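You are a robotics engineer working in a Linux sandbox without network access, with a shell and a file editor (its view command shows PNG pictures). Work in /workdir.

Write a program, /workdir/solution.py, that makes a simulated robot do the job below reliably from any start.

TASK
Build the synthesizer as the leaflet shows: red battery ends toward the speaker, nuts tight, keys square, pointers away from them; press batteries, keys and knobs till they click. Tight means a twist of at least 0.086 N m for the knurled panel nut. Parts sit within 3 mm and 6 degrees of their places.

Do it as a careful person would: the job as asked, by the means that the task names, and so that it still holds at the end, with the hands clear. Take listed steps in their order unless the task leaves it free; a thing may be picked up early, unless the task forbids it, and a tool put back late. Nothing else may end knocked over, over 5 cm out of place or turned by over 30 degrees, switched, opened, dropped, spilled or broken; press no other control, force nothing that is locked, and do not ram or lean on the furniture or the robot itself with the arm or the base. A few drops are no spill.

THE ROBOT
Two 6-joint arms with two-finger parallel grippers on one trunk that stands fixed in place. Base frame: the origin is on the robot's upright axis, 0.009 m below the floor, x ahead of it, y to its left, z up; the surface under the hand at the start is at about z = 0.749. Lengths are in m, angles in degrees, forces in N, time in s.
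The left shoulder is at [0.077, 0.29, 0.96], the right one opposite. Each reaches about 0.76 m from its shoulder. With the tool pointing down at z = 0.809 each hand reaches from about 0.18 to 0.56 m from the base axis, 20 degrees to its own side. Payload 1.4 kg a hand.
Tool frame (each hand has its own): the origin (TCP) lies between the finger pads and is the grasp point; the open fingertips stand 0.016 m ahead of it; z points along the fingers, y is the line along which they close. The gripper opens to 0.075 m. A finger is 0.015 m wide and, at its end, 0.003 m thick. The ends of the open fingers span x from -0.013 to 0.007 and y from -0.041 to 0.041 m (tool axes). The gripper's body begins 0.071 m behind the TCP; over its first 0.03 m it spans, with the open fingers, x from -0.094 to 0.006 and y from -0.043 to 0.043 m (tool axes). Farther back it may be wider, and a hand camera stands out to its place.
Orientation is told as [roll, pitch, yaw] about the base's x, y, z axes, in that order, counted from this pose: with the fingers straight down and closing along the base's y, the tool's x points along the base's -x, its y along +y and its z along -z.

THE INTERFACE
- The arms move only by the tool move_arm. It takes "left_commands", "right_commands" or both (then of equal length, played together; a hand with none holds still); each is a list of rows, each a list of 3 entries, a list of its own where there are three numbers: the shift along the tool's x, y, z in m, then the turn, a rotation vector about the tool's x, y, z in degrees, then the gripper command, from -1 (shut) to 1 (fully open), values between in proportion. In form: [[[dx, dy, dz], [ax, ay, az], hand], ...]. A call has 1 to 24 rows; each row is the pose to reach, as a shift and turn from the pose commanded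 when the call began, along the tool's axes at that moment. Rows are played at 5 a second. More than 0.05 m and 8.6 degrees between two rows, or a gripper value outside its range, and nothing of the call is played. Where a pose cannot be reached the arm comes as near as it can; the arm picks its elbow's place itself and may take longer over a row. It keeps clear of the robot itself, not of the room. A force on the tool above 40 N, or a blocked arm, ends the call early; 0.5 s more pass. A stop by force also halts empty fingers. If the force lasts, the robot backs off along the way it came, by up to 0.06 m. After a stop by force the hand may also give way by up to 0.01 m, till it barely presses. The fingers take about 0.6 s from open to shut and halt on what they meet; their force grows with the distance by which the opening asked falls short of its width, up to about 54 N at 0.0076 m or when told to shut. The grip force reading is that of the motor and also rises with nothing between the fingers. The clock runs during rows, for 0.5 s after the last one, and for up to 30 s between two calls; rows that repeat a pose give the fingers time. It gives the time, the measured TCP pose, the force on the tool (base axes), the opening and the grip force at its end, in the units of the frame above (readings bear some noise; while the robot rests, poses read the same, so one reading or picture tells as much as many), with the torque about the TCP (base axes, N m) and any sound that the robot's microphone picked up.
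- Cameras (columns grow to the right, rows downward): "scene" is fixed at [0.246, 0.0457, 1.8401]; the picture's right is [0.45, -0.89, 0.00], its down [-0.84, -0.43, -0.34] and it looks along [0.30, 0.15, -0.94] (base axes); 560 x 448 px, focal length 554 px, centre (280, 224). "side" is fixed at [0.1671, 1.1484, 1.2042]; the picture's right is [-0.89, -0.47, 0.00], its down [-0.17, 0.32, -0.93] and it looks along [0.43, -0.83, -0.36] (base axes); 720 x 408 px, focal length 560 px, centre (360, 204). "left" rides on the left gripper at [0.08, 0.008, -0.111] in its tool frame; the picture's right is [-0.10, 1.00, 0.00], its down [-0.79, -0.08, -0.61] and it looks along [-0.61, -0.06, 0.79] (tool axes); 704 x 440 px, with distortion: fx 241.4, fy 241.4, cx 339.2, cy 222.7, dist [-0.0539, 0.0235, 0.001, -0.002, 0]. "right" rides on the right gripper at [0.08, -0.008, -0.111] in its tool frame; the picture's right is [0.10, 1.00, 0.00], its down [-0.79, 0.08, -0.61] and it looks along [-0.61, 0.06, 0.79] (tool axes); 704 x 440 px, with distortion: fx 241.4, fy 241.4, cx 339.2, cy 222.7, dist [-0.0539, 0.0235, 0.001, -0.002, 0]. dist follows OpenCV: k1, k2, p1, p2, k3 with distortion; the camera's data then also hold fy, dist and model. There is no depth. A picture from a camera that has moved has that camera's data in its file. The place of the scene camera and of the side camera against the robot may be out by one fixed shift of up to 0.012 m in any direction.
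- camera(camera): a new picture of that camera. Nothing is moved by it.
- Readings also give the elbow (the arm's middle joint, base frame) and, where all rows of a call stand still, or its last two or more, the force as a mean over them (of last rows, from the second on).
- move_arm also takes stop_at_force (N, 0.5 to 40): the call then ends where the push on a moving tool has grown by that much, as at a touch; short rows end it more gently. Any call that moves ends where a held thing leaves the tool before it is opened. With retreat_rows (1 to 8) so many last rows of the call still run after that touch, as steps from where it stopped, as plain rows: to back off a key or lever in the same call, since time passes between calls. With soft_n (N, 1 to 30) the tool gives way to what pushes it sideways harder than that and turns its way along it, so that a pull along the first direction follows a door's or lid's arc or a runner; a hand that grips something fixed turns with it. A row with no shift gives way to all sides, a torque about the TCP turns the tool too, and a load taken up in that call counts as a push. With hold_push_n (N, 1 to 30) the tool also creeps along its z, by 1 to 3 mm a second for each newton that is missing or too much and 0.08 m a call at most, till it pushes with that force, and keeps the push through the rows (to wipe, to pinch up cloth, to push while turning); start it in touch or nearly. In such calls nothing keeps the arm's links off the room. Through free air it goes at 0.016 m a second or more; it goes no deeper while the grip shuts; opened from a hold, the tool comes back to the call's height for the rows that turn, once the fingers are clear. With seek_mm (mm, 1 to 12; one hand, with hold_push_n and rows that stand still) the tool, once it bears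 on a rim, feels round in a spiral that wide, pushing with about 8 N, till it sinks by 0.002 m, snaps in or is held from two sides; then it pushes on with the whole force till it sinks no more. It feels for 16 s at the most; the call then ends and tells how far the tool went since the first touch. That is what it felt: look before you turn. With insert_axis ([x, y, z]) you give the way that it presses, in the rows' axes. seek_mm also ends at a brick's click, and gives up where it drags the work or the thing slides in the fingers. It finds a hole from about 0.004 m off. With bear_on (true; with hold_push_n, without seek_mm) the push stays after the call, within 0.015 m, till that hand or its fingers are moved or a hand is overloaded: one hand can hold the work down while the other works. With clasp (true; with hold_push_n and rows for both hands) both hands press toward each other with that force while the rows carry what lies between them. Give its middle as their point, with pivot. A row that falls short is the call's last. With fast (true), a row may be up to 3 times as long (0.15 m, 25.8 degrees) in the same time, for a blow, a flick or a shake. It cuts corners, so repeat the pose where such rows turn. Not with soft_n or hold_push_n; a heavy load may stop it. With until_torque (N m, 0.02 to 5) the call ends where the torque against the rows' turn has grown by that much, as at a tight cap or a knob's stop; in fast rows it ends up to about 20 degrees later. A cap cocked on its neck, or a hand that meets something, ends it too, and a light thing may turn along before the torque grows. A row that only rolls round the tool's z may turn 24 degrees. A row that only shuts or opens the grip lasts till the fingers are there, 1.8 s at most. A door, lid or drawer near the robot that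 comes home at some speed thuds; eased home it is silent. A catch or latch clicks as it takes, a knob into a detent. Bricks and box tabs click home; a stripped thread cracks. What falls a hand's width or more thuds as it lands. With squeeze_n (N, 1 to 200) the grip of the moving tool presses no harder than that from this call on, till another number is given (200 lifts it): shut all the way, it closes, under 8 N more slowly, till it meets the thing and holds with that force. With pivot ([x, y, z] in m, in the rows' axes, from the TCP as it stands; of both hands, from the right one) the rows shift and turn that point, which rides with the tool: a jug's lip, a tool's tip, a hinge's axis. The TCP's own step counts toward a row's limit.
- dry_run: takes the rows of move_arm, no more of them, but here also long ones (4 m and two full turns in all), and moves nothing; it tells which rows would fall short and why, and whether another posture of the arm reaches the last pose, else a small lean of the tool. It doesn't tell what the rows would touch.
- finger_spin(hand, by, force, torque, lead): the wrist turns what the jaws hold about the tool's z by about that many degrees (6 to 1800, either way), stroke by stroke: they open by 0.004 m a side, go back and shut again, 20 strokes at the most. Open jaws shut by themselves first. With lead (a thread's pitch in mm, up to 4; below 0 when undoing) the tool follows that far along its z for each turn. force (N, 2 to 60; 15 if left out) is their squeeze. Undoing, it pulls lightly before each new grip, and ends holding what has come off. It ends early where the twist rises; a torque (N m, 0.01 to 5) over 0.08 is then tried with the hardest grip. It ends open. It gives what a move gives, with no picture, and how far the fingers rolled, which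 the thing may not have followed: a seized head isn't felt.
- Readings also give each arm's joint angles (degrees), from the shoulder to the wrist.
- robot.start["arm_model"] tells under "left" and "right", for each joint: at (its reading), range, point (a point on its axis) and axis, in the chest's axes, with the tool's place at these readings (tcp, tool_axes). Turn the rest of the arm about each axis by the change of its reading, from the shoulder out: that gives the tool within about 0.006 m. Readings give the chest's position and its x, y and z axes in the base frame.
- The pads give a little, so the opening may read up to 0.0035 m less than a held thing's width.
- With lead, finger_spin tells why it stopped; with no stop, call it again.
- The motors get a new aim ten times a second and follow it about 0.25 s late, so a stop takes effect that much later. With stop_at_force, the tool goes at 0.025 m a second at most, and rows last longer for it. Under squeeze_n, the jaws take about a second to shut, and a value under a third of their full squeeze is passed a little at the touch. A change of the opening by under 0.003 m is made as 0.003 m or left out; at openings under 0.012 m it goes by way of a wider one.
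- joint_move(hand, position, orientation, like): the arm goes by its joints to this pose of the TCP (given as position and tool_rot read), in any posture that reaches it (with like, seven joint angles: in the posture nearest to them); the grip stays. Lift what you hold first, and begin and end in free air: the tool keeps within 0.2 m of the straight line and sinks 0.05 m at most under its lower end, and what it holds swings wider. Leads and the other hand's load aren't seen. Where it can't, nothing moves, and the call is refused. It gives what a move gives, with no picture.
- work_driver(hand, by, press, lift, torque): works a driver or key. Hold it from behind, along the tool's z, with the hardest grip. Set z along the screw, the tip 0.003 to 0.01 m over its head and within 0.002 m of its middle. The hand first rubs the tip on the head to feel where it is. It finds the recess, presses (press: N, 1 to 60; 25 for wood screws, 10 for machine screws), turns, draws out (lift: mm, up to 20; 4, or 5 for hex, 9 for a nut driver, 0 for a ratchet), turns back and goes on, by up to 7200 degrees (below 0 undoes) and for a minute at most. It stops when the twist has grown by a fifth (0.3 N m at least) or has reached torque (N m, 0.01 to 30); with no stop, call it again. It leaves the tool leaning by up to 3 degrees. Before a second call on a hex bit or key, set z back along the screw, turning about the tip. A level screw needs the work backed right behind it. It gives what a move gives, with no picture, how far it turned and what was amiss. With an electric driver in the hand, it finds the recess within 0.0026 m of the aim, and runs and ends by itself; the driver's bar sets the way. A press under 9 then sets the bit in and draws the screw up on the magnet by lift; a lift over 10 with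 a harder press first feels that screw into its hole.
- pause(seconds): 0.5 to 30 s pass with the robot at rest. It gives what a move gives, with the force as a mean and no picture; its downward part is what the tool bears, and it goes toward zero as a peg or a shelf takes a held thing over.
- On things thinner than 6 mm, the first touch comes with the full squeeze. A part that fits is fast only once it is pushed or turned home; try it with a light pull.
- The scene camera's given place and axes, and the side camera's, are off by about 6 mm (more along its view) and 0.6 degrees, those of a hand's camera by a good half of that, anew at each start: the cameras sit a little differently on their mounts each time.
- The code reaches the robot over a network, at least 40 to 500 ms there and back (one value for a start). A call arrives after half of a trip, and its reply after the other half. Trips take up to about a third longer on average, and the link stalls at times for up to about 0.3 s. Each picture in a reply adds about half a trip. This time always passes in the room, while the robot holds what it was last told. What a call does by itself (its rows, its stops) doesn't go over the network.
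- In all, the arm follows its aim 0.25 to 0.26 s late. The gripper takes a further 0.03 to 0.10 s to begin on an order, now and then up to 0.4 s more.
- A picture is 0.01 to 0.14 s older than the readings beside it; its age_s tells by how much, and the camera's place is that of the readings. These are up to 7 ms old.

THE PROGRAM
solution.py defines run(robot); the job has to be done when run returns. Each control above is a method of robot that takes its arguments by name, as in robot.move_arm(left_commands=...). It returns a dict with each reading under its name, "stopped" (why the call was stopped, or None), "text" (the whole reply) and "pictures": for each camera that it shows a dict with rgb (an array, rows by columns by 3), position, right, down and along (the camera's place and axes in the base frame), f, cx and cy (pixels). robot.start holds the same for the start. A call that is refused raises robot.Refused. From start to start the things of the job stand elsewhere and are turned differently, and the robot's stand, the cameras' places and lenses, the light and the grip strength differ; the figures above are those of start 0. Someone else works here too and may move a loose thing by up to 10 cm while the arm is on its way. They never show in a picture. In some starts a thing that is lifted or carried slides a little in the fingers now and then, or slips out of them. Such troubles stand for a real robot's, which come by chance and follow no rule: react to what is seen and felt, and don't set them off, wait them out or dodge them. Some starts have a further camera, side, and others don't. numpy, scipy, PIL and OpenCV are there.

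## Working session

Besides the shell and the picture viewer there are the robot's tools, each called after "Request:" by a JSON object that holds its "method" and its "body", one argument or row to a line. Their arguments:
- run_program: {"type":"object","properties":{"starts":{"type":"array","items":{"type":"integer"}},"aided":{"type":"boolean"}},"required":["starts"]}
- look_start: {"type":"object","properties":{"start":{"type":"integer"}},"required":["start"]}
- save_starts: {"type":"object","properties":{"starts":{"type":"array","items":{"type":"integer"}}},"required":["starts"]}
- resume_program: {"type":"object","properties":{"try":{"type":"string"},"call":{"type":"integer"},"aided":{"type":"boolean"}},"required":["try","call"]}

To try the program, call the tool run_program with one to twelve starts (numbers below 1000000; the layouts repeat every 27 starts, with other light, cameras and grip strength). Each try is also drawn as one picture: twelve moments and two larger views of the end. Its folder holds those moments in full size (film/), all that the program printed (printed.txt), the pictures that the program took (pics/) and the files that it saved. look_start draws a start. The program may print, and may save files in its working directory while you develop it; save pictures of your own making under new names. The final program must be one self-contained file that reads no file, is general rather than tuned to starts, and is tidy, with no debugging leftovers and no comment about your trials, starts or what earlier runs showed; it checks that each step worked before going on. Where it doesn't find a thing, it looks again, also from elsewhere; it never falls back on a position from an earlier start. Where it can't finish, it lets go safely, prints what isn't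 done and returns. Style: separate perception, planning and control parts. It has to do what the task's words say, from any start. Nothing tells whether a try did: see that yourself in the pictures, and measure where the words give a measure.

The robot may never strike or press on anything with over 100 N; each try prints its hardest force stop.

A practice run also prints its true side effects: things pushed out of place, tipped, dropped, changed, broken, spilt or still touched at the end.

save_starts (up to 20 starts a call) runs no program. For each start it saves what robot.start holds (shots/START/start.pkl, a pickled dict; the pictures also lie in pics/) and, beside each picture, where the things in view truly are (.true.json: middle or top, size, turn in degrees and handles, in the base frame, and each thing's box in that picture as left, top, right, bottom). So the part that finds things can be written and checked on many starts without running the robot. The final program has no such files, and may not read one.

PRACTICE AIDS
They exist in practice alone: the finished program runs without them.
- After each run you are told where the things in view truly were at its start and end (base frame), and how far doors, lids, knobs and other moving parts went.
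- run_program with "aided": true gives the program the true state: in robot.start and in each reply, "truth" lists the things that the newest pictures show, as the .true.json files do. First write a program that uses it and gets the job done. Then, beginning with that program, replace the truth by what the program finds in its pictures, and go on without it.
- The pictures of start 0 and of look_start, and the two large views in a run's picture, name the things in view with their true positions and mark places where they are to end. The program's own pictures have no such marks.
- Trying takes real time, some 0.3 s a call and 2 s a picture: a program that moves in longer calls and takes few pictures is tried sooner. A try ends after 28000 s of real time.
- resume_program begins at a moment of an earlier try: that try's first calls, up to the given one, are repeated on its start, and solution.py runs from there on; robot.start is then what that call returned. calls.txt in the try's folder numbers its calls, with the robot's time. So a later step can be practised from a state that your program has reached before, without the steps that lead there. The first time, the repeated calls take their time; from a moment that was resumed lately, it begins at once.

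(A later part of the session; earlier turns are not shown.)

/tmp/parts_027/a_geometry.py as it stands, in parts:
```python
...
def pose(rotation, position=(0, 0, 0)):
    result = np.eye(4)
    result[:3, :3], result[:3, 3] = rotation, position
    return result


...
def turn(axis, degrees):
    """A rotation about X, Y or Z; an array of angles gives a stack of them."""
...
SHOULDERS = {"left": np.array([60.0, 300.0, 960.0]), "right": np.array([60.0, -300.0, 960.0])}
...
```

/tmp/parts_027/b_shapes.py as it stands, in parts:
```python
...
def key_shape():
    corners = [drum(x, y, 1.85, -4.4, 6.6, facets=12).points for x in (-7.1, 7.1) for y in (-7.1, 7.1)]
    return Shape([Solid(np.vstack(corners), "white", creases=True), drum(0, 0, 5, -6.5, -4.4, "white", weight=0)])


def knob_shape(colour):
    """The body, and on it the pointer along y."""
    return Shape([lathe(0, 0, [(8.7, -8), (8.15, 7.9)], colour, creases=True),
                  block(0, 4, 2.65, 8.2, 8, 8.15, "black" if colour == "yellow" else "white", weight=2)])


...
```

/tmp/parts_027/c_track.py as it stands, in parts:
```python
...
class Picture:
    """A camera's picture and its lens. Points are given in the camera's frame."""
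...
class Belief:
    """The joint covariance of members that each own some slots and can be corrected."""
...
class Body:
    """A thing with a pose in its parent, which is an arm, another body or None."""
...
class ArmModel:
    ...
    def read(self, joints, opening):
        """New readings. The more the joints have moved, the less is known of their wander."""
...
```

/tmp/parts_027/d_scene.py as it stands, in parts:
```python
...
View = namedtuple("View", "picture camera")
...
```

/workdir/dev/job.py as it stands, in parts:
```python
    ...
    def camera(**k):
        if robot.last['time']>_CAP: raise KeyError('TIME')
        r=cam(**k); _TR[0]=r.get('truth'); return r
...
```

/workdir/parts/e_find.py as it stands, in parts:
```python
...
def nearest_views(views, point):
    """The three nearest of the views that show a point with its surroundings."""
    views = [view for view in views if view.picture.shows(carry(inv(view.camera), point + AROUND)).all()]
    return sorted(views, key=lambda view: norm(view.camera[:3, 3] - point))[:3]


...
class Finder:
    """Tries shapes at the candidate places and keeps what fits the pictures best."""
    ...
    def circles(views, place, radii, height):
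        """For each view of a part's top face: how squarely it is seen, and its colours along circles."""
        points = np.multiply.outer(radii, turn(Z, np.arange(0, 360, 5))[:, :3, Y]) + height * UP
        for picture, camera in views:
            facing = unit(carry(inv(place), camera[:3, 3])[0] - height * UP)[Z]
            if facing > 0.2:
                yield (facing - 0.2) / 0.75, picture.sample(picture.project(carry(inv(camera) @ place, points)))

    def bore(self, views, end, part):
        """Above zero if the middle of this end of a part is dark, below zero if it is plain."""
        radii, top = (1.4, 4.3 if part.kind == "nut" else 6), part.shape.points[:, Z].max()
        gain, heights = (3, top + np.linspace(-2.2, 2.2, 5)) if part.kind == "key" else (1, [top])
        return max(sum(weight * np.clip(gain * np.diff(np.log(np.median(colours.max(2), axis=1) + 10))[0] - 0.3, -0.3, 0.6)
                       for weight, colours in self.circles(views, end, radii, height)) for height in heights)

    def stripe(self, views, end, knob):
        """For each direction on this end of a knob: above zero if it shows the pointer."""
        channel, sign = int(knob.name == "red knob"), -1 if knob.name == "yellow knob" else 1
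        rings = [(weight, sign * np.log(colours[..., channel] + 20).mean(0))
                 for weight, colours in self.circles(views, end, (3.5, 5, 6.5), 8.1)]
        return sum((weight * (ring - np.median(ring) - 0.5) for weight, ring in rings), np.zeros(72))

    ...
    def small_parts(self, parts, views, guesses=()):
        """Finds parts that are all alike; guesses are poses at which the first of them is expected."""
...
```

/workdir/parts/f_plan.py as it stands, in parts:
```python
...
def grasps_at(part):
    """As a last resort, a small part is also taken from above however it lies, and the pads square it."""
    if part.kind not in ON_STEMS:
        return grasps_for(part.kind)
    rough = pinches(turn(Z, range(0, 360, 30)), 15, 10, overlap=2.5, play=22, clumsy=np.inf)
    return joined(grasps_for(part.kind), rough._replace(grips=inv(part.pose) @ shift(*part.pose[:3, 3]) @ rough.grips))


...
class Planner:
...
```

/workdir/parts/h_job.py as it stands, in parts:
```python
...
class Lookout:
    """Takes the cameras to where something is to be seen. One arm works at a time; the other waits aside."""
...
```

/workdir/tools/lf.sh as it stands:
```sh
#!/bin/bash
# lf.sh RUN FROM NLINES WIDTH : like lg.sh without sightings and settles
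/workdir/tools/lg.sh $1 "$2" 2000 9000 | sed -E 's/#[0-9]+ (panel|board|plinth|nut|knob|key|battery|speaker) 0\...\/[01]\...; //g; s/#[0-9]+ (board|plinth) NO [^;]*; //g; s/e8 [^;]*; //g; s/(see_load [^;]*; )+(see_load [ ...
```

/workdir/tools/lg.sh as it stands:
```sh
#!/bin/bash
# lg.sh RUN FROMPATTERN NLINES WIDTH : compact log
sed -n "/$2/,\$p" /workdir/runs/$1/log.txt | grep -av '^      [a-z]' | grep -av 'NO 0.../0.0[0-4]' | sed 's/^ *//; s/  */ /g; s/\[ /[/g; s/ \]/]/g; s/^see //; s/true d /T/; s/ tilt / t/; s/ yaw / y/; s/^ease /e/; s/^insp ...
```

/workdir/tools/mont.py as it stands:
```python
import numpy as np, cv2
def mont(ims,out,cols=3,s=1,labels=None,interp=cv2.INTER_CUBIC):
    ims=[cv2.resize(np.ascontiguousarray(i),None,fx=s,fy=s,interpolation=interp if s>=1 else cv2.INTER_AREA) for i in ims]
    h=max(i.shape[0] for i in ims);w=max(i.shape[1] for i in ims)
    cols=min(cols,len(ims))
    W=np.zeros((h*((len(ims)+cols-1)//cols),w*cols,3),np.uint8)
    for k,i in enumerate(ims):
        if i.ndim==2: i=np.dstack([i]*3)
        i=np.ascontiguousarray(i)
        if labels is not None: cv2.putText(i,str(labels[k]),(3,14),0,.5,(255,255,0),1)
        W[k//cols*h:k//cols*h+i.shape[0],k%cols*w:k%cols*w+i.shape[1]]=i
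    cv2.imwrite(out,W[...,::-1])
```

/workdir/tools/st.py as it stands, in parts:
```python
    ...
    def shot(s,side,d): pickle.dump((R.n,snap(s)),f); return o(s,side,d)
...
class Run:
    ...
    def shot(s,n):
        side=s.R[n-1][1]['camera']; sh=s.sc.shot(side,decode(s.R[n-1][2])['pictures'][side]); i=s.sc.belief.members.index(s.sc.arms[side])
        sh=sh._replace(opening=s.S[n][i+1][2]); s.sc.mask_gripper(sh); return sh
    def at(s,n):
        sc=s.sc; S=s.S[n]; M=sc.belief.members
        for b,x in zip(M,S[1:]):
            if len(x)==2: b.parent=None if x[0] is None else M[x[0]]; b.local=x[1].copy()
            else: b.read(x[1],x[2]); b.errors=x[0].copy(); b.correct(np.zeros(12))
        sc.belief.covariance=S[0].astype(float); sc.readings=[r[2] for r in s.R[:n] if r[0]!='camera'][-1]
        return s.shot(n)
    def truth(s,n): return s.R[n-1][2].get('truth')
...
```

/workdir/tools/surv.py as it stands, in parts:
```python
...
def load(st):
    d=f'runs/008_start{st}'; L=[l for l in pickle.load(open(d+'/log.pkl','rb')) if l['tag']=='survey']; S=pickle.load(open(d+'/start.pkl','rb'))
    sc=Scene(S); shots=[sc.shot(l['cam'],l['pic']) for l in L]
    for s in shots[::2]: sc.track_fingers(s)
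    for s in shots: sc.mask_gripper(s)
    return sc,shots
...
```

View /tmp/a.png

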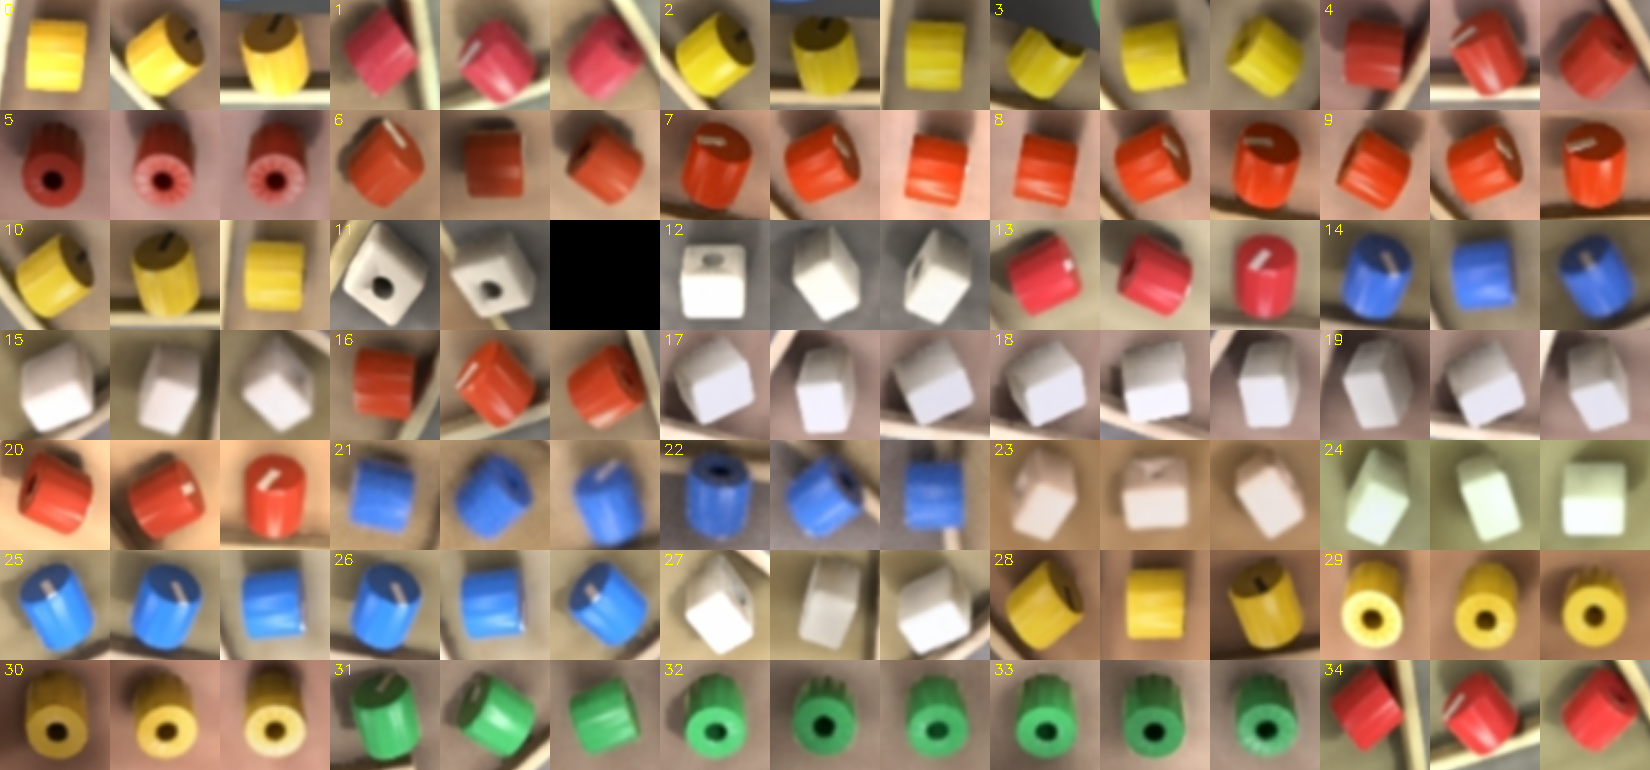

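```bash
cd /workdir && cat > tools/bore2.py <<'E'
exec(open('/workdir/tools/lib.py').read())
D=pickle.load(open('/tmp/bore.pkl','rb')); B=Belief(); F=Finder(None)
for i,(run,n,name,place,V,ch) in enumerate(D):
    views=[]
    for d,c in V: p=Picture.__new__(Picture); p.__dict__.update(d); views.append(View(p,c))
    views=nearest_views(views,place[:3,3])
    part=Body(B,name,key_shape() if name=='key' else knob_shape(name.split()[0])); s=''
    for end in (place,place@turn(X,180)):
        w=[round(float(w),2) for w,_ in F.circles(views,end,(1,),6)]
        s+=f' | w{str(w):20} bore {F.bore(views,end,part):+.2f}'+(f' stripe {F.stripe(views,end,part).max():+.2f}' if name!='key' else '')
    print(f'{i:2} {name[:5]:5}',s)
E
python tools/bore2.py
```

```text
 0 yello  | w[]                   bore +0.00 stripe +0.00 | w[0.35, 0.53]         bore -0.12 stripe +0.04
 1 red k  | w[0.33]               bore -0.05 stripe -0.03 | w[0.28]               bore -0.05 stripe -0.01
 2 yello  | w[]                   bore +0.00 stripe +0.00 | w[0.33, 0.5]          bore -0.15 stripe -0.07
 3 yello  | w[0.2]                bore -0.02 stripe -0.07 | w[0.33]               bore -0.09 stripe -0.08
 4 red k  | w[0.31]               bore -0.09 stripe -0.11 | w[0.26]               bore -0.08 stripe +0.04
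 5 red k  | w[0.85, 0.81, 0.82]   bore +1.48 stripe -0.89 | w[]                   bore +0.00 stripe +0.00
 6 red k  | w[0.24]               bore -0.07 stripe +0.05 | w[0.23]               bore +0.03 stripe -0.06
 7 red k  | w[0.44, 0.15]         bore -0.16 stripe +0.10 | w[]                   bore +0.00 stripe +0.00
 8 red k  | w[0.15, 0.52]         bore -0.18 stripe +0.12 | w[]                   bore +0.00 stripe +0.00
 9 red k  | w[0.06]               bore -0.00 stripe -0.01 | w[0.14, 0.51]         bore -0.19 stripe +0.23
10 yello  | w[]                   bore +0.00 stripe +0.00 | w[0.24, 0.48]         bore -0.09 stripe +0.01
11 key    | w[0.89, 0.74]         bore +0.98 | w[]                   bore +0.00
12 key    | w[0.1]                bore -0.02 | w[0.39, 0.08]         bore +0.25
13 red k  | w[0.54]               bore -0.16 stripe +0.30 | w[0.09]               bore -0.00 stripe -0.02
14 blue   | w[]                   bore +0.00 stripe +0.00 | w[0.5, 0.36]          bore -0.25 stripe +0.18
15 key    | w[0.27]               bore +0.03 | w[0.46]               bore -0.07
16 red k  | w[0.28]               bore -0.05 stripe -0.09 | w[0.21]               bore -0.06 stripe +0.02
17 key    | w[0.38, 0.54]         bore -0.26 | w[]                   bore +0.00
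18 key    | w[0.44, 0.64, 0.0]    bore -0.31 | w[]                   bore +0.00
19 key    | w[0.27, 0.57, 0.01]   bore -0.24 | w[]                   bore +0.00
20 red k  | w[0.14, 0.55]         bore -0.20 stripe +0.23 | w[0.12]               bore +0.01 stripe -0.03
21 blue   | w[0.32]               bore -0.09 stripe -0.09 | w[0.34]               bore -0.07 stripe -0.12
22 blue   | w[]                   bore +0.00 stripe +0.00 | w[0.45, 0.28]         bore +0.12 stripe -0.30
23 key    | w[0.16, 0.42]         bore -0.10 | w[]                   bore +0.00
24 key    | w[]                   bore +0.00 | w[0.49]               bore -0.10
25 blue   | w[0.3, 0.46]          bore -0.22 stripe +0.25 | w[]                   bore +0.00 stripe +0.00
26 blue   | w[]                   bore +0.00 stripe +0.00 | w[0.47, 0.28]         bore -0.22 stripe +0.22
27 key    | w[0.19]               bore -0.02 | w[0.37]               bore -0.08
28 yello  | w[]                   bore +0.00 stripe +0.00 | w[0.18, 0.34]         bore -0.08 stripe -0.06
29 yello  | w[0.86, 0.86, 0.97]   bore +1.60 stripe -1.16 | w[]                   bore +0.00 stripe +0.00
30 yello  | w[0.78, 0.8, 0.81]    bore +1.43 stripe -0.97 | w[]                   bore +0.00 stripe +0.00
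31 green  | w[0.43, 0.26]         bore -0.20 stripe -0.07 | w[]                   bore +0.00 stripe +0.00
32 green  | w[0.79, 0.95, 0.83]   bore +1.54 stripe -1.12 | w[]                   bore +0.00 stripe +0.00
33 green  | w[0.8, 0.8, 0.83]     bore +1.45 stripe -0.94 | w[]                   bore +0.00 stripe +0.00
34 red k  | w[0.33]               bore -0.07 stripe -0.02 | w[0.29]               bore -0.07 stripe +0.06
```

```bash
cd /workdir && tools/lf.sh 027_start117 'install key  #101' 44 230 | grep -a "pick\|lay" | cut -c1-150
```

```text
> pick key Move(9.6 right w18 t80 x-12 relay to [328. -48. 745.] 90) #1024; grip 17.2 ; 
> lay key Move(9.6 right w18 t80 x-12 relay to [328. -48. 745.] 90) #1033; L True [0.2 0. 0.8 -0.2 1.6 0.1]; e5 [0.3 0.9 1.4] ; 
> pick key Move(16.7 right w18 t150 x6 relay) #1044; grip 17.2 ; 
> lay key Move(16.7 right w18 t150 x6 relay) #1053; L True [0.1 0.1 2. 0.1 0.1 -0.1]; e5 [0.6 -0.5 1.] ; 
> pick key Move(10.5 right w18 t100 x-12 relay to [328. -48. 745.] 90) #1064; grip 17.2 ; 
> lay key Move(10.5 right w18 t100 x-12 relay to [328. -48. 745.] 90) #1071; L True [-1. 0. 0.5 -0.1 1.5 -0.2]; e5 [1.3 1.4 1.] ; 
> pick key Move(10.5 right w18 t100 x-12 relay to [328. -48. 745.] 90) #1082; grip 17.2 ; 
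> lay key Move(10.5 right w18 t100 x-12 relay to [328. -48. 745.] 90) #1090; L True [-1.2 -0. -0.8 -0.1 1.8 0.2]; # 1093 the force on the tool passed 
> pick key Move(10.5 right w18 t100 x-12 relay to [328. -48. 745.] 90) #1103; grip 17.2 ; 
> lay key Move(10.5 right w18 t100 x-12 relay to [328. -48. 745.] 90) #1112; L True [-0.8 0. 0.6 -0.3 1.9 0.3]; e5 [-0.3 -0.2 1.] ; 
> pick key Move(10.5 right w18 t100 x-12 relay to [328. -48. 745.] 90) #1123; grip 17.2 ; 
> lay key Move(10.5 right w18 t100 x-12 relay to [328. -48. 745.] 90) #1131; L True [-0.7 0.1 -0.1 -0.5 1.5 0.5]; e5 [-0.3 0.3 1.1] ; 
> pick key Move(10.5 right w18 t100 x-12 relay to [328. -48. 745.] 90) #1142; grip 17.2 ; 
> lay key Move(10.5 right w18 t100 x-12 relay to [328. -48. 745.] 90) #1150; L True [-1.2 0. 0.2 -0.3 1.8 0.5]; e5 [-0.3 0.2 1.1] ; 
> pick key Move(10.5 right w18 t100 x-12 relay to [328. -48. 745.] 90) #1161; grip 17.2 ; 
> lay key Move(10.5 right w18 t100 x-12 relay to [328. -48. 745.] 90) #1168; L True [0.6 0. 0. -0. 0.4 -0.1]; e5 [-0.4 0.8 0.8] ; 
> pick key Move(10.5 right w18 t100 x-12 relay to [328. -48. 745.] 90) #1192; grip 17.2 ; 
> lay key Move(10.5 right w18 t100 x-12 relay to [328. -48. 745.] 90) #1202; L True [-0.9 -0.1 -0.8 -0.3 1.7 0.5]; e5 [-0.3 0.1 1.3] ; 
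> pick key Move(10.5 right w18 t100 x-12 relay to [328. -48. 745.] 90) #1213; grip 17.2 ; 
> lay key Move(10.5 right w18 t100 x-12 relay to [328. -48. 745.] 90) #1221; # 1222 the held thing left the tool; the commanded pose is now the []; 
!! lay Setback stopped in row 10 (right hand): the held thing left the tool; the commanded pose is now the measured one #1222; 
> pick key Move(16.2 right w18 t150 x0 relay to [328. -48. 745.] 180) #1233; grip 17.2 ; 
> lay key Move(16.2 right w18 t150 x0 relay to [328. -48. 745.] 180) #1243; L True [-0.7 0.2 0.8 0.4 -0.8 -0.5]; e5 [1.2 0.7 1.] ; 
> pick key Move(14.4 right w18 t100 x-12 relay to [328. -48. 745.] 90) #1255; grip 17.2 ; 
> lay key Move(14.4 right w18 t100 x-12 relay to [328. -48. 745.] 90) #1262; L True [-0.9 -0. -0.6 -0.4 1.3 0.6]; e5 [0.3 0.3 1.1] ; 
> pick key Move(14.4 right w18 t100 x-12 relay to [328. -48. 745.] 90) #1273; grip 17.2 ; 
> lay key Move(14.4 right w18 t100 x-12 relay to [328. -48. 745.] 90) #1281; L True [-0.2 0. -0.4 -0.1 1.9 -0.]; # 1284 the force on the tool passed i
```

```bash
cd /workdir && sed -i 's/15, 10, overlap=2.5, play=22/15, 40, overlap=2.5, play=22/' parts/f_plan.py && python tools/pc.py 027_start117 'keys[int(np.argmax([lean(k.pose) for k in sc.keys]))]' 1026 1066 1084; python tools/pc.py 028_start123 'knobs[2]' 604; python tools/st.py 027_start117 1068 1073 1082 028_start123 607 614 618
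```

```text
1026 [ 549. -329.    9.] 96 best 9.6 right final False x-12 t80 goal [328. -48. 745.]
     right x-10 w18 t30 strain 2.2 crowd 0.2 own 1.5 [  3.  70.  47.  76.  30. 113.]
     right x-11 w18 t20 strain 1.0 crowd 0.1 own 4.5 [ -0.  63.  58.  66.  21. 108.]
     right x-10 w18 t30 strain 2.2 crowd 0.2 own 1.5 [  3.  70.  47.  76.  30. 113.]
1066 [328. -55.   9.] 96 best 10.5 right final False x-12 t100 goal [328. -48. 745.]
     left x-11 w18 t20 strain 0.0 crowd 0.1 own 4.5 [-51.  44.  96.  26.  14.  36.]
     left x-12 w18 t10 strain 0.0 crowd 0.1 own 5.5 [-54.  51.  83.  41.   8.  35.]
     left x-8 w18 t50 strain 0.0 crowd inf own 0.0 [-43.  38. 124. -20.  36.  34.]
     right x-12 w18 t10 strain 0.0 crowd 0.1 own 7.5 [ 46.  36. 111.  26.  -6. -46.]
     right x-11 w18 t20 strain 0.0 crowd 0.1 own 8.5 [ 42.  31. 120.  16. -13. -49.]
     right x-10 w18 t30 strain 0.5 crowd inf own 1.5 [ 57.  67.  64.  74.  18. -33.]
1084 [328. -39.   9.] 115 best 10.5 right final False x-12 t100 goal [328. -48. 745.]
     left x-11 w18 t20 strain 0.0 crowd 0.1 own 4.5 [-50.  42.  99.  24.  14.  35.]
     left x-12 w18 t10 strain 0.0 crowd 0.1 own 5.5 [-52.  48.  87.  39.   7.  34.]
     left x-8 w18 t50 strain 0.0 crowd inf own 0.0 [-41.  37. 128. -22.  35.  33.]
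     right x-12 w18 t10 strain 0.0 crowd 0.1 own 7.5 [ 48.  37. 108.  28.  -6. -47.]
     right x-11 w18 t20 strain 0.0 crowd 0.1 own 8.5 [ 44.  33. 116.  17. -14. -50.]
     right x-10 w18 t30 strain 0.8 crowd inf own 1.5 [ 58.  69.  59.  77.  19. -34.]
603 [321.  15.   9.] -88 best 5.7 left final False x-10 t60 goal [280.   0. 747.]
     left x-10 w18 t30 strain 1.0 crowd 0.2 own 1.5 [-35.  72.  54.  78.  22. -37.]
     left x-11 w18 t20 strain 0.1 crowd 0.1 own 4.5 [-37.  61.  71.  63.  17. -41.]
     left x-10 w18 t34 strain 0.2 crowd 6.6 own 1.5 [-31.  66.  68.  65.  32. -28.]
     right x-11 w18 t23 strain 0.1 crowd 0.2 own 4.5 [ 38.  61.  70.  59. -22.  33.]
     right x-11 w18 t16 strain 0.0 crowd 0.2 own 5.5 [ 40.  52.  85.  44. -17.  38.]
     right x-9 w18 t40 strain 0.3 crowd inf own 1.5 [ 33.  69.  64.  64. -38.  20.]
```

View /tmp/a.png

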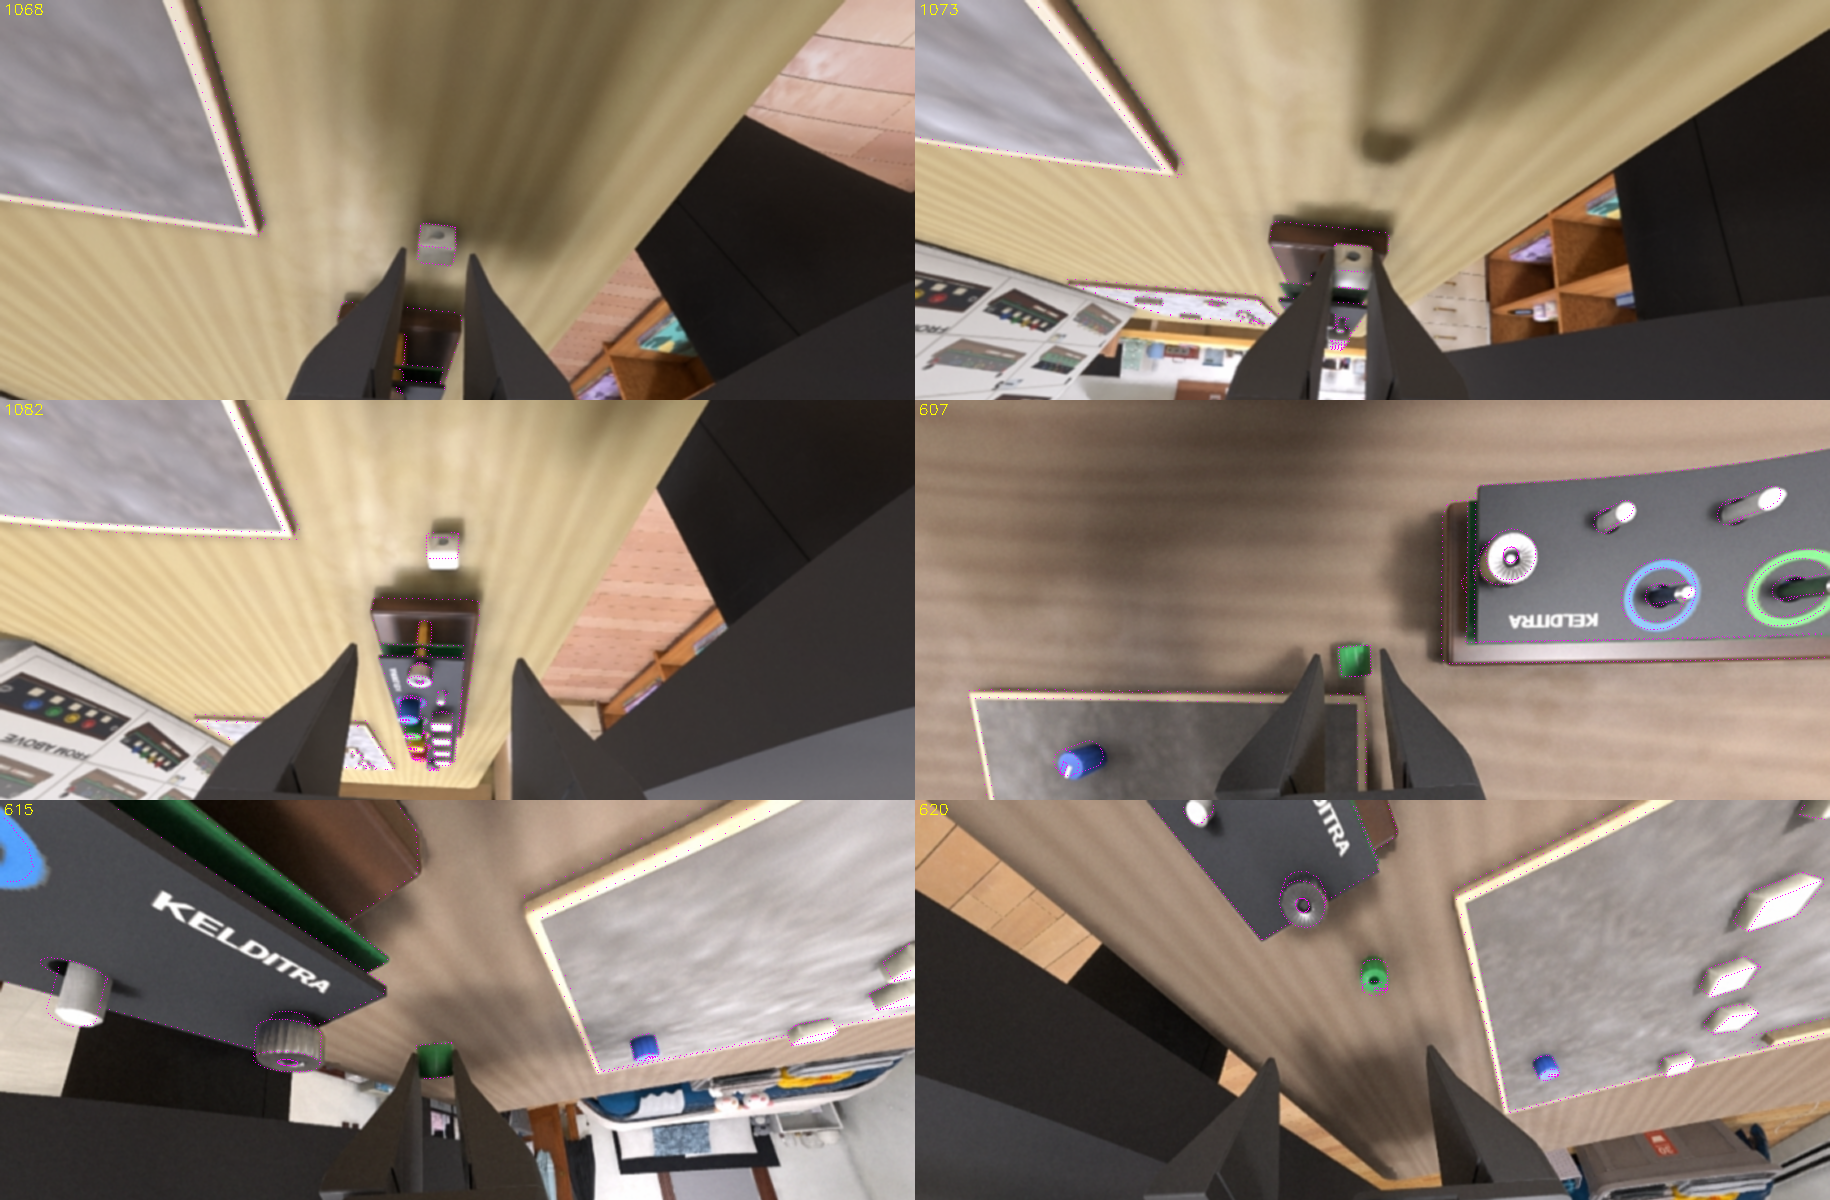

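```bash
cd /workdir && cat > /tmp/t1.py <<'E'
exec(open('/workdir/tools/st.py').read().split("if __name__")[0])
r=Run('028_start123'); ns=[k for k in r.S if k<=601][-3:]; r.at(ns[-1]); sc=r.sc; S=[r.shot(k) for k in ns]; part=sc.knobs[2]
print('before',part.pose[:3,2],part.pose[:3,3])
Lk=Lookout(None,sc,Planner(sc)); V=Lk.views(S); F=Lk.finder; o=F.oriented
def ori(part,views,place):
    for end in (place,place@turn(X,180)): print('  ',end[:3,3],end[:3,2],[round(w,2) for w,_ in F.circles(views,end,(1,),6)],round(F.bore(views,end,part),2),round(F.stripe(views,end,part).max(),2))
    p=o(part,views,place); print('->',p[:3,2]); return p
F.oriented=ori
F.small_parts([part],V); print(part.pose[:3,2])
r.at(603); print('run',part.pose[:3,2]); print([t for t in r.truth(603) if 'green' in t['name']])
for v in V: print(v.camera[:3,3])
E
python /tmp/t1.py
```

```text
before [-1.   -0.04  0.01] [322.52  14.28 748.68]
   [320.67  15.03 748.46] [-1.   -0.02  0.  ] [np.float64(0.43), np.float64(0.27)] -0.18 -0.21
   [320.67  15.03 748.46] [ 1.    0.02 -0.  ] [] 0 0.0
-> [-1.   -0.03  0.  ]
[-1.   -0.03  0.  ]
run [1.   0.03 0.  ]
[{'name': 'green knob', 'centre': [0.321, 0.011, 0.744], 'size': [0.018, 0.018, 0.016], 'yaw': 93.0, 'tilt': 90, 'foot_top_z': [0.732, 0.757]}]
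[354.65 144.76 917.05]
[231.82  98.1  914.84]
[211.65  28.01 916.89]
```

```bash
cd /workdir && tools/lf.sh 028_start122 'install speaker' 30 420; echo; tools/lf.sh 028_start119 'install front' 16 420
```

```text
> inspect speaker #134; sight speaker 0 0.49@677,366,t47 0.39@661,272,t37; sight speaker 0 0.54@674,363,t50 0.53@680,367,t46; in table [674.4 362.9 19.1] [9.1 48.3 14.1][T[351.4 -321.1 6.] y81.1 t49]; 
> pick speaker Move(10.1 left w40 t90 x-12 relay to [256. -12. 755.] -120) #146; #148 speaker NO 0.29/0.73; 
!! pick Setback the speaker isn't where it was #148; 
> inspect speaker #150; sight speaker 0 0.41@685,426,t52 0.38@697,457,t38; sight speaker 14 0.23@677,369,t41; sight speaker 0 0.57@686,426,t53 0.39@693,444,t36; in table [685.9 425.6 21.8] [1.2 53.1 6.][T[362.9 -258.4 8.6] y73.2 t49]; 
> pick speaker Move(13.0 left w40 t90 x-10 relay to [256. -12. 755.] -120) #162; #164 speaker NO 0.23/0.72; 
!! pick Setback the speaker isn't where it was #164; 
> inspect speaker #166; sight speaker 0 0.57@694,421,t41 0.41@724,443,t48; in table [694.3 421.5 26.4] [1. 40. 7.2][T[371.3 -262.5 13.2] y73.0 t49]; 
> pick speaker Move(13.0 left w40 t90 x-12 relay to [256. -12. 755.] -120) #172; #174 speaker NO 0.22/0.72; 
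!! pick Setback the speaker isn't where it was #174; 
> inspect speaker #176; sight speaker 0 0.48@705,418,t37 0.41@736,444,t29; in table [705.2 418.3 22.2] [-1.3 36.5 6.3][T[382.2 -265.7 8.9] y70.7 t49]; 
> pick speaker Move(15.5 left w40 t80 x-10 relay to [256. -12. 755.] -120) #182; #188 speaker NO 0.21/0.67; grip 0.0 ; 
!! pick Setback the speaker isn't well between the fingers #197; 
> inspect speaker #199; sight speaker 0 0.48@710,421,t39; in table [709.7 421.4 13.3] [31.9 35.9 15.9][T[386.7 -262.6 -0.] y103.9 t49]; 
> pick speaker Move(17.3 left w40 t90 x-12 relay to [256. -12. 755.] -120) #205; #207 speaker NO 0.18/0.71; 
!! pick Setback the speaker isn't where it was #207; 
> inspect speaker #209; sight speaker 0 0.41@710,417,t39; sight speaker 14 0.29@710,417,t39; in table [710.2 417.1 12.4] [32.8 36. 16.8][T[387.2 -266.9 -0.9] y104.8 t49]; 
> pick speaker Move(21.5 left w40 t90 x-12 relay to [256. -12. 755.] -120) #215; #217 speaker NO 0.20/0.72; #221 speaker NO 0.16/0.68; grip 0.0 ; 
!! pick Setback the speaker isn't well between the fingers #224; 
> inspect speaker #226; sight speaker 0 0.29@708,423,t40; sight speaker 14; 
> survey #232; sight speaker 0 0.94@338,678,t49 0.33@336,667,t35; sight red knob 0 0.67@305,-118,t0 -0.10@512,728,t0; sight yellow knob 0 0.38@308,-32,t0 0.10@416,-185,t0; sight yellow knob 14 0.26@582,-23,t90 -0.00@416,-185,t0; sight green knob 0 0.46@415,-185,t0 0.05@832,286,t90; sight blue knob 0 0.61@463,27,t0 0.06@458,99,t90; sight key 0 0.69@513,78,t0 0.66@533,-155,t0 0.65@502,-99,t0 0.58@459,98,t0 0.50@497,-49
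> pick speaker Move(3.5 left w40 t50 x-9 relay to [328. 324. 755.] 60) #280; grip 38.5 ; 
> lay speaker Move(3.5 left w40 t50 x-9 relay to [328. 324. 755.] 60) #289; L True [-0.3 -0.2 -2.5 -0.1 -0.2 -0.1]; e5 [-0.9 0.3 0.2] ; 
> inspect speaker #294; sight speaker 0 0.81@324,316,t0 0.57@323,317,t0; in table [323.9 315.7 10.2] [-1. -0.3 -0.1][T[10.9 -7.3 1.2] y73.0 t0]; 
> pick speaker Move(0.2 left w40 t0 x0 final to [326. 169. 773.] -75) #301; grip 39.0 ; 
> fit speaker Move(0.2 left w40 t0 x0 final to [326. 169. 773.] -75) #308; L True [-0.3 0. -0.5 -0.1 -0.4 0.2]; e2 [0.4 -0.3 3.3] o0; fit False ; sits True [0.2 0. 0.3 1.3 -0.5 59.9] [T[9.5 -6.8 1.5] y71.4 t0]; 
!! install Lost the speaker can't be brought home #317; 
LEFT 14; mem 289 cpu 176 calls 320 time 668.4; 


> inspect front panel #232; in table [633.7 -76.1 17.6] [-84.6 0. 0.4][T[11.7 -1.1 1.2] y0.4 t0]; 
> drag front panel Move(7.8 left w0 t50 x-64 relay to [626. -71. 762.] -76) #238; e3 [1.2 -0.9 1.7] ; 
> inspect front panel #249; in table [608.1 -54. 23.1] [-75.6 -0.7 4.1][T[-6.9 14. 6.7] y-0.6 t0]; 
> pick front panel Move(5.2 left w58 t45 x-46 relay) #256; #259 panel NO 0.18/0.92; 
!! pick Setback the front panel isn't where it was #259; 
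> inspect front panel #261; in table [626.6 -69.7 18.3] [-75. 0. 0.4][T[11.6 -1.7 1.9] y-0.0 t0]; 
> drag front panel Move(6.0 left w0 t45 x-65 relay to [619. -65. 762.] -67) #267; e3 [1.4 -0.7 2.2] ; 
> inspect front panel #279; sight key 0 0.66@549,-34,t0 0.66@553,-84,t0; in table [613.3 -64. 18.3] [-69.9 0. 0.4][T[11.3 -2. 1.8] y0.1 t0]; 
> pick front panel Move(9.3 left w58 t45 x-66 relay) #285; grip 57.3 ; 
> lay front panel Move(9.3 left w58 t45 x-66 relay) #294; L True [1.5 0.1 -0.6 0.3 0.1 -0.4]; e5 [-0.5 -0.4 -0.] ; 
> inspect front panel #299; in table [283.5 -55.4 53.6] [-89.5 0.4 6.3][T[-8.5 15.6 -10.8] y0.5 t2]; sits False [41.2 -19.3 1.9 6.3 0.5 0.3] [T[-8.5 15.6 -10.8] y0.5 t2]; 
> pick front panel Move(0.3 right w58 t0 x0 final) #307; grip 57.3 ; 
> fit front panel Move(0.3 right w58 t0 x0 final) #317; 
!! fit Displaced the plinth isn't where it was #319; 
> lay front panel Move(0.0 right w58 t0 x0 relay) #320; L True [1. 0.1 -1.3 0.4 -0.3 0.3]; e5 [-0.9 0.2 1.4] ; 
```

```bash
cd /workdir && grep -a "sight speaker" runs/028_start122/log.txt | head -2; grep -a -A14 "^> survey #331" runs/028_start119/log.txt | cut -c1-150 | grep -av sight;  grep -a "see #319\|see #31[0-9]" runs/028_start119/log.txt; python tools/st.py 028_start119 251 253 255 302 304 306 319 328
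```

```text
     sight speaker 0 0.43@658,275,t38 0.38@342,671,t35
     sight speaker 14 0.41@303,278,t30 0.40@338,674,t35
> survey #331 t786
   long_thing False circuit board in None [580.  532.1  42.3] [90.  0.  0.]
   long_thing True circuit board in table [287.5  -1.5  32.8] [90.1  0.9 -3.6]
   survey  
      left tray in table [504.8 564.1   0. ] [-2.9  0.   0. ] 
     see #313 panel 0.74/0.85
     see #319 board NO 0.23/0.44
     see #319 plinth NO 0.00/0.00
```

View /tmp/a.png

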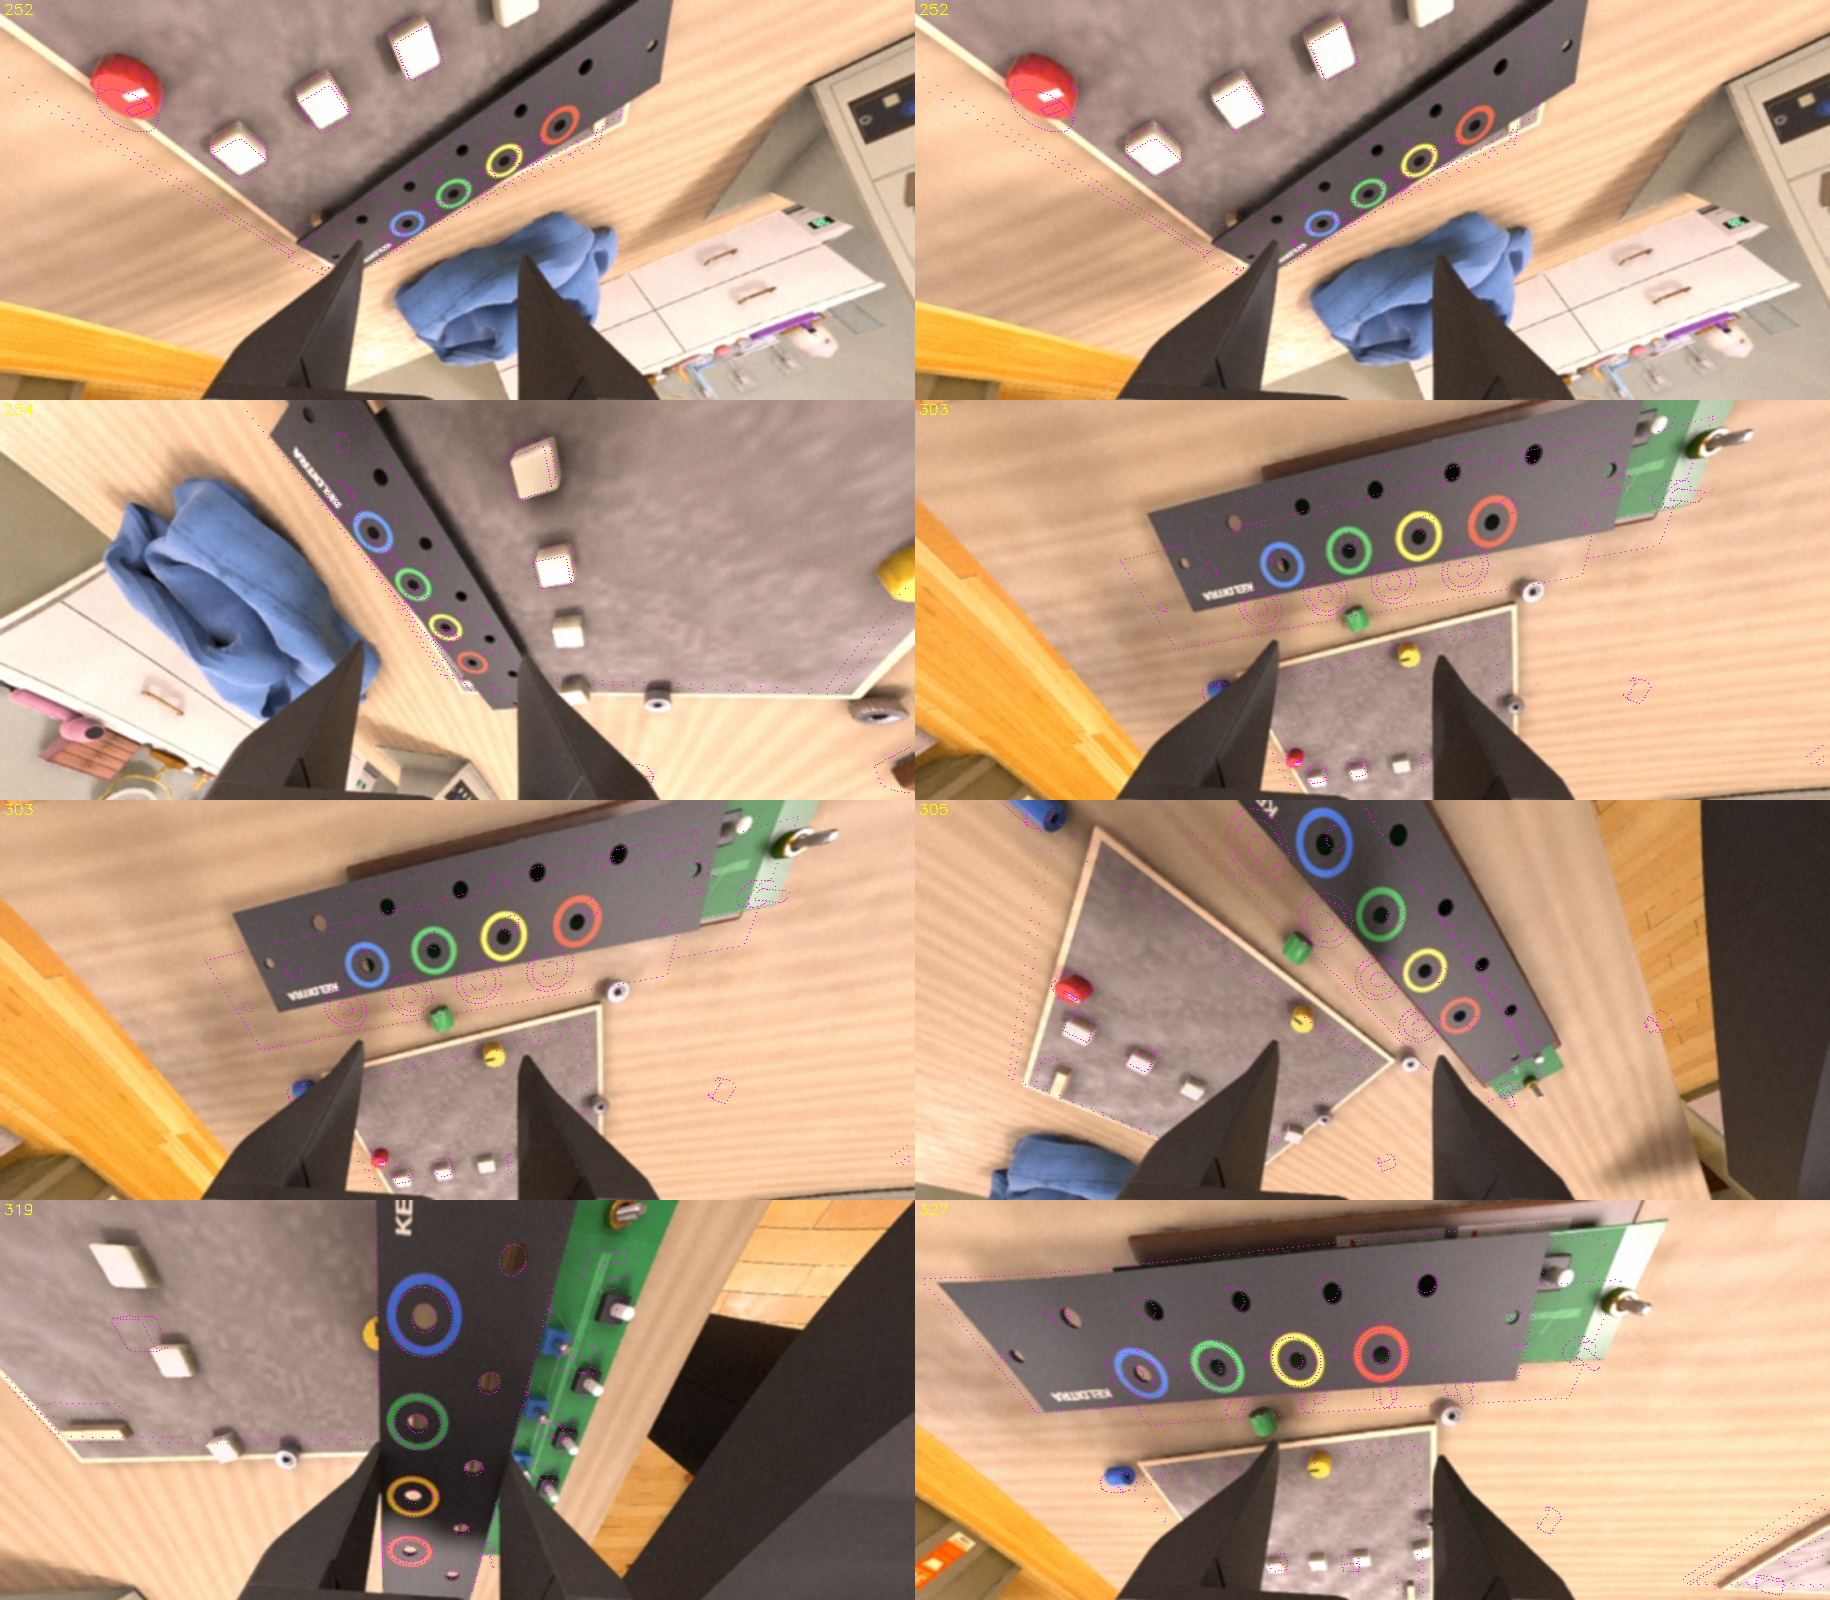

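```bash
cd /workdir && head -48 runs/028_start119/log.txt | grep -av "sight" | cut -c1-140; cat > /tmp/t1.py <<'E'
exec(open('/workdir/tools/st.py').read().split("if __name__")[0])
r=Run(sys.argv[1]); last=None
for n in sorted(r.S):
    if n>330: break
    r.at(n); a=r.sc.arms['right']; v=np.r_[a.mount.local[:3,3]-SHOULDERS['right'],a.errors[0]]
    if last is None or abs(v-last).max()>1: print(n,v,np.sqrt(np.diag(r.sc.belief.covariance)[a.mount.slots][:3]),r.sc.table.pose[2,3].round(1)); last=v
E
python /tmp/t1.py 028_start119
```

```text
> bring_plinth 25 #2 t4
> inspect plinth #2 t4
> survey #2 t4
   long_thing True left tray in table [521.6 546.5   0. ] [-4.9  0.   0. ]
   long_thing True plinth in table [388.9 164.2   0. ] [160.1   0.    0. ]
   long_thing True circuit board in table [611.8 441.2  13. ] [-87.6   4.7  -6.1]
   long_thing True right tray in table [536.3 -81.4   0. ] [2.3 0.  0. ]
   long_thing True front panel in table [622.9 -73.5  23.1] [-87.3   0.5   4.1]
   survey  
      left tray in table [492.5 574.5   0. ] [4.4 0.  0. ] 
      right tray in table [521.2 -66.    0. ] [5. 0. 0.] 
      plinth in table [388.7 164.1   0. ] [160.   0.   0.] [true d [11.7 -2.9  0. ] yaw -0.0 tilt 0]
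      battery in table [346.4 418.1   7.9] [52.3 -0.6  0. ] [true d [10.4 -2.9  0.9] yaw 0.3 tilt 9]
      battery in table [491.1 582.   14.8] [-67.4   1.6   0. ] [true d [12.1 -2.  -0.2] yaw 0.6 tilt 9]
      speaker in table [332.1 526.4  10.3] [ 1.9 -0.1  0.2] [true d [10.1 -2.6  0.3] yaw -92.1 tilt 0]
      circuit board in table [613.1 440.2  13.4] [-87.7   4.7  -6. ] [true d [11.1 -0.8  1.4] yaw 0.3 tilt 7]
      front panel in table [615.  -58.4  23.8] [-85.3  -0.2   3.9] [true d [-7.  16.6  6.4] yaw -0.3 tilt 0]
      nut in table [429.  642.9  16.2] [-1.4 89.8  0.9] [true d [ 59.  599.9  10.2] yaw -101.4 tilt 0]
      nut in table [177.3 156.6   8.3] [174.7  90.   -6.1] [true d [-192.7  113.6    2.3] yaw 74.7 tilt 0]
      red knob in table [ 508.6 -183.8   16.1] [-2.6 -0.6 -0.2] [true d [-5.4 13.2  0.2] yaw 1.4 tilt 0]
      yellow knob in None [0. 0. 0.] [0. 0. 0.] 
      green knob in table [621.3 481.   24.2] [-3.6 46.9 -1.1] [true d [253.3 581.   15.2] yaw 76.4 tilt 90]
      blue knob in table [ 410.7 -234.     8.8] [-0.9 -9.9 90.3] 
      key in table [ 545.3 -167.    14.6] [ 4.8 -0.5 -0. ] [true d [-5.7 15.   0.6] yaw 89.8 tilt 0]
      key in table [ 541.1 -117.3   15. ] [ 5.5 -0.5  0.1] [true d [-5.9 14.7  1. ] yaw 90.5 tilt 0]
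      key in table [535.8 -65.9  14.6] [ 4.7 -0.6 -0.1] [true d [-6.2 16.1  0.6] yaw 89.7 tilt 0]
      key in table [473.5 152.9  26.3] [154.7   9.5  54.5] [true d [-62.5 118.9  12.3] yaw -138.3 tilt 0]
      key in table [ 164.  -217.4    9. ] [-165.6   89.9   14.8] [true d [-387.   -35.4   -4.9] yaw -80.6 tilt 0]
   inspect  plinth in table [388.6 165.7   0. ] [160.1   0.    0. ][true d [11.6 -1.3  0.1] yaw 0.1 tilt 0]
> pick plinth Move(2.3 left w21 t0 x9 relay to [364. 228. 743.] 90) #50 t116
     see #52 plinth 0.67/0.57
   ease 8 [ 0.3 -0.9  1.8] 
     see #55 plinth 0.67/0.48
   grip 20.4 
> lay plinth Move(2.3 left w21 t0 x9 relay to [364. 228. 743.] 90) #60 t142
     see #62 plinth 0.70/0.39
4 [0. 0. 0. 0. 0. 0. 0. 0. 0.] [9. 6. 6.] 743.0
41 [-15.42   1.   -14.64   0.    -0.01   0.55  -2.32   2.58   1.72] [7.24 5.45 2.72] 742.7
46 [-17.8   15.5  -16.87   0.14   0.6    1.08  -1.94   1.85   0.4 ] [2.6  2.63 1.82] 743.0
99 [-17.46  12.38 -16.67   0.16   0.63   1.03  -1.9    1.85   0.4 ] [2.51 2.42 1.78] 743.3
309 [-15.75  10.59 -15.85   0.16   0.69   0.98  -1.85   1.77   0.39] [1.96 2.3  1.71] 744.0
313 [-15.41  10.71 -17.17   0.16   0.61   0.86  -1.59   1.68   0.39] [1.96 2.3  1.68] 744.0
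```

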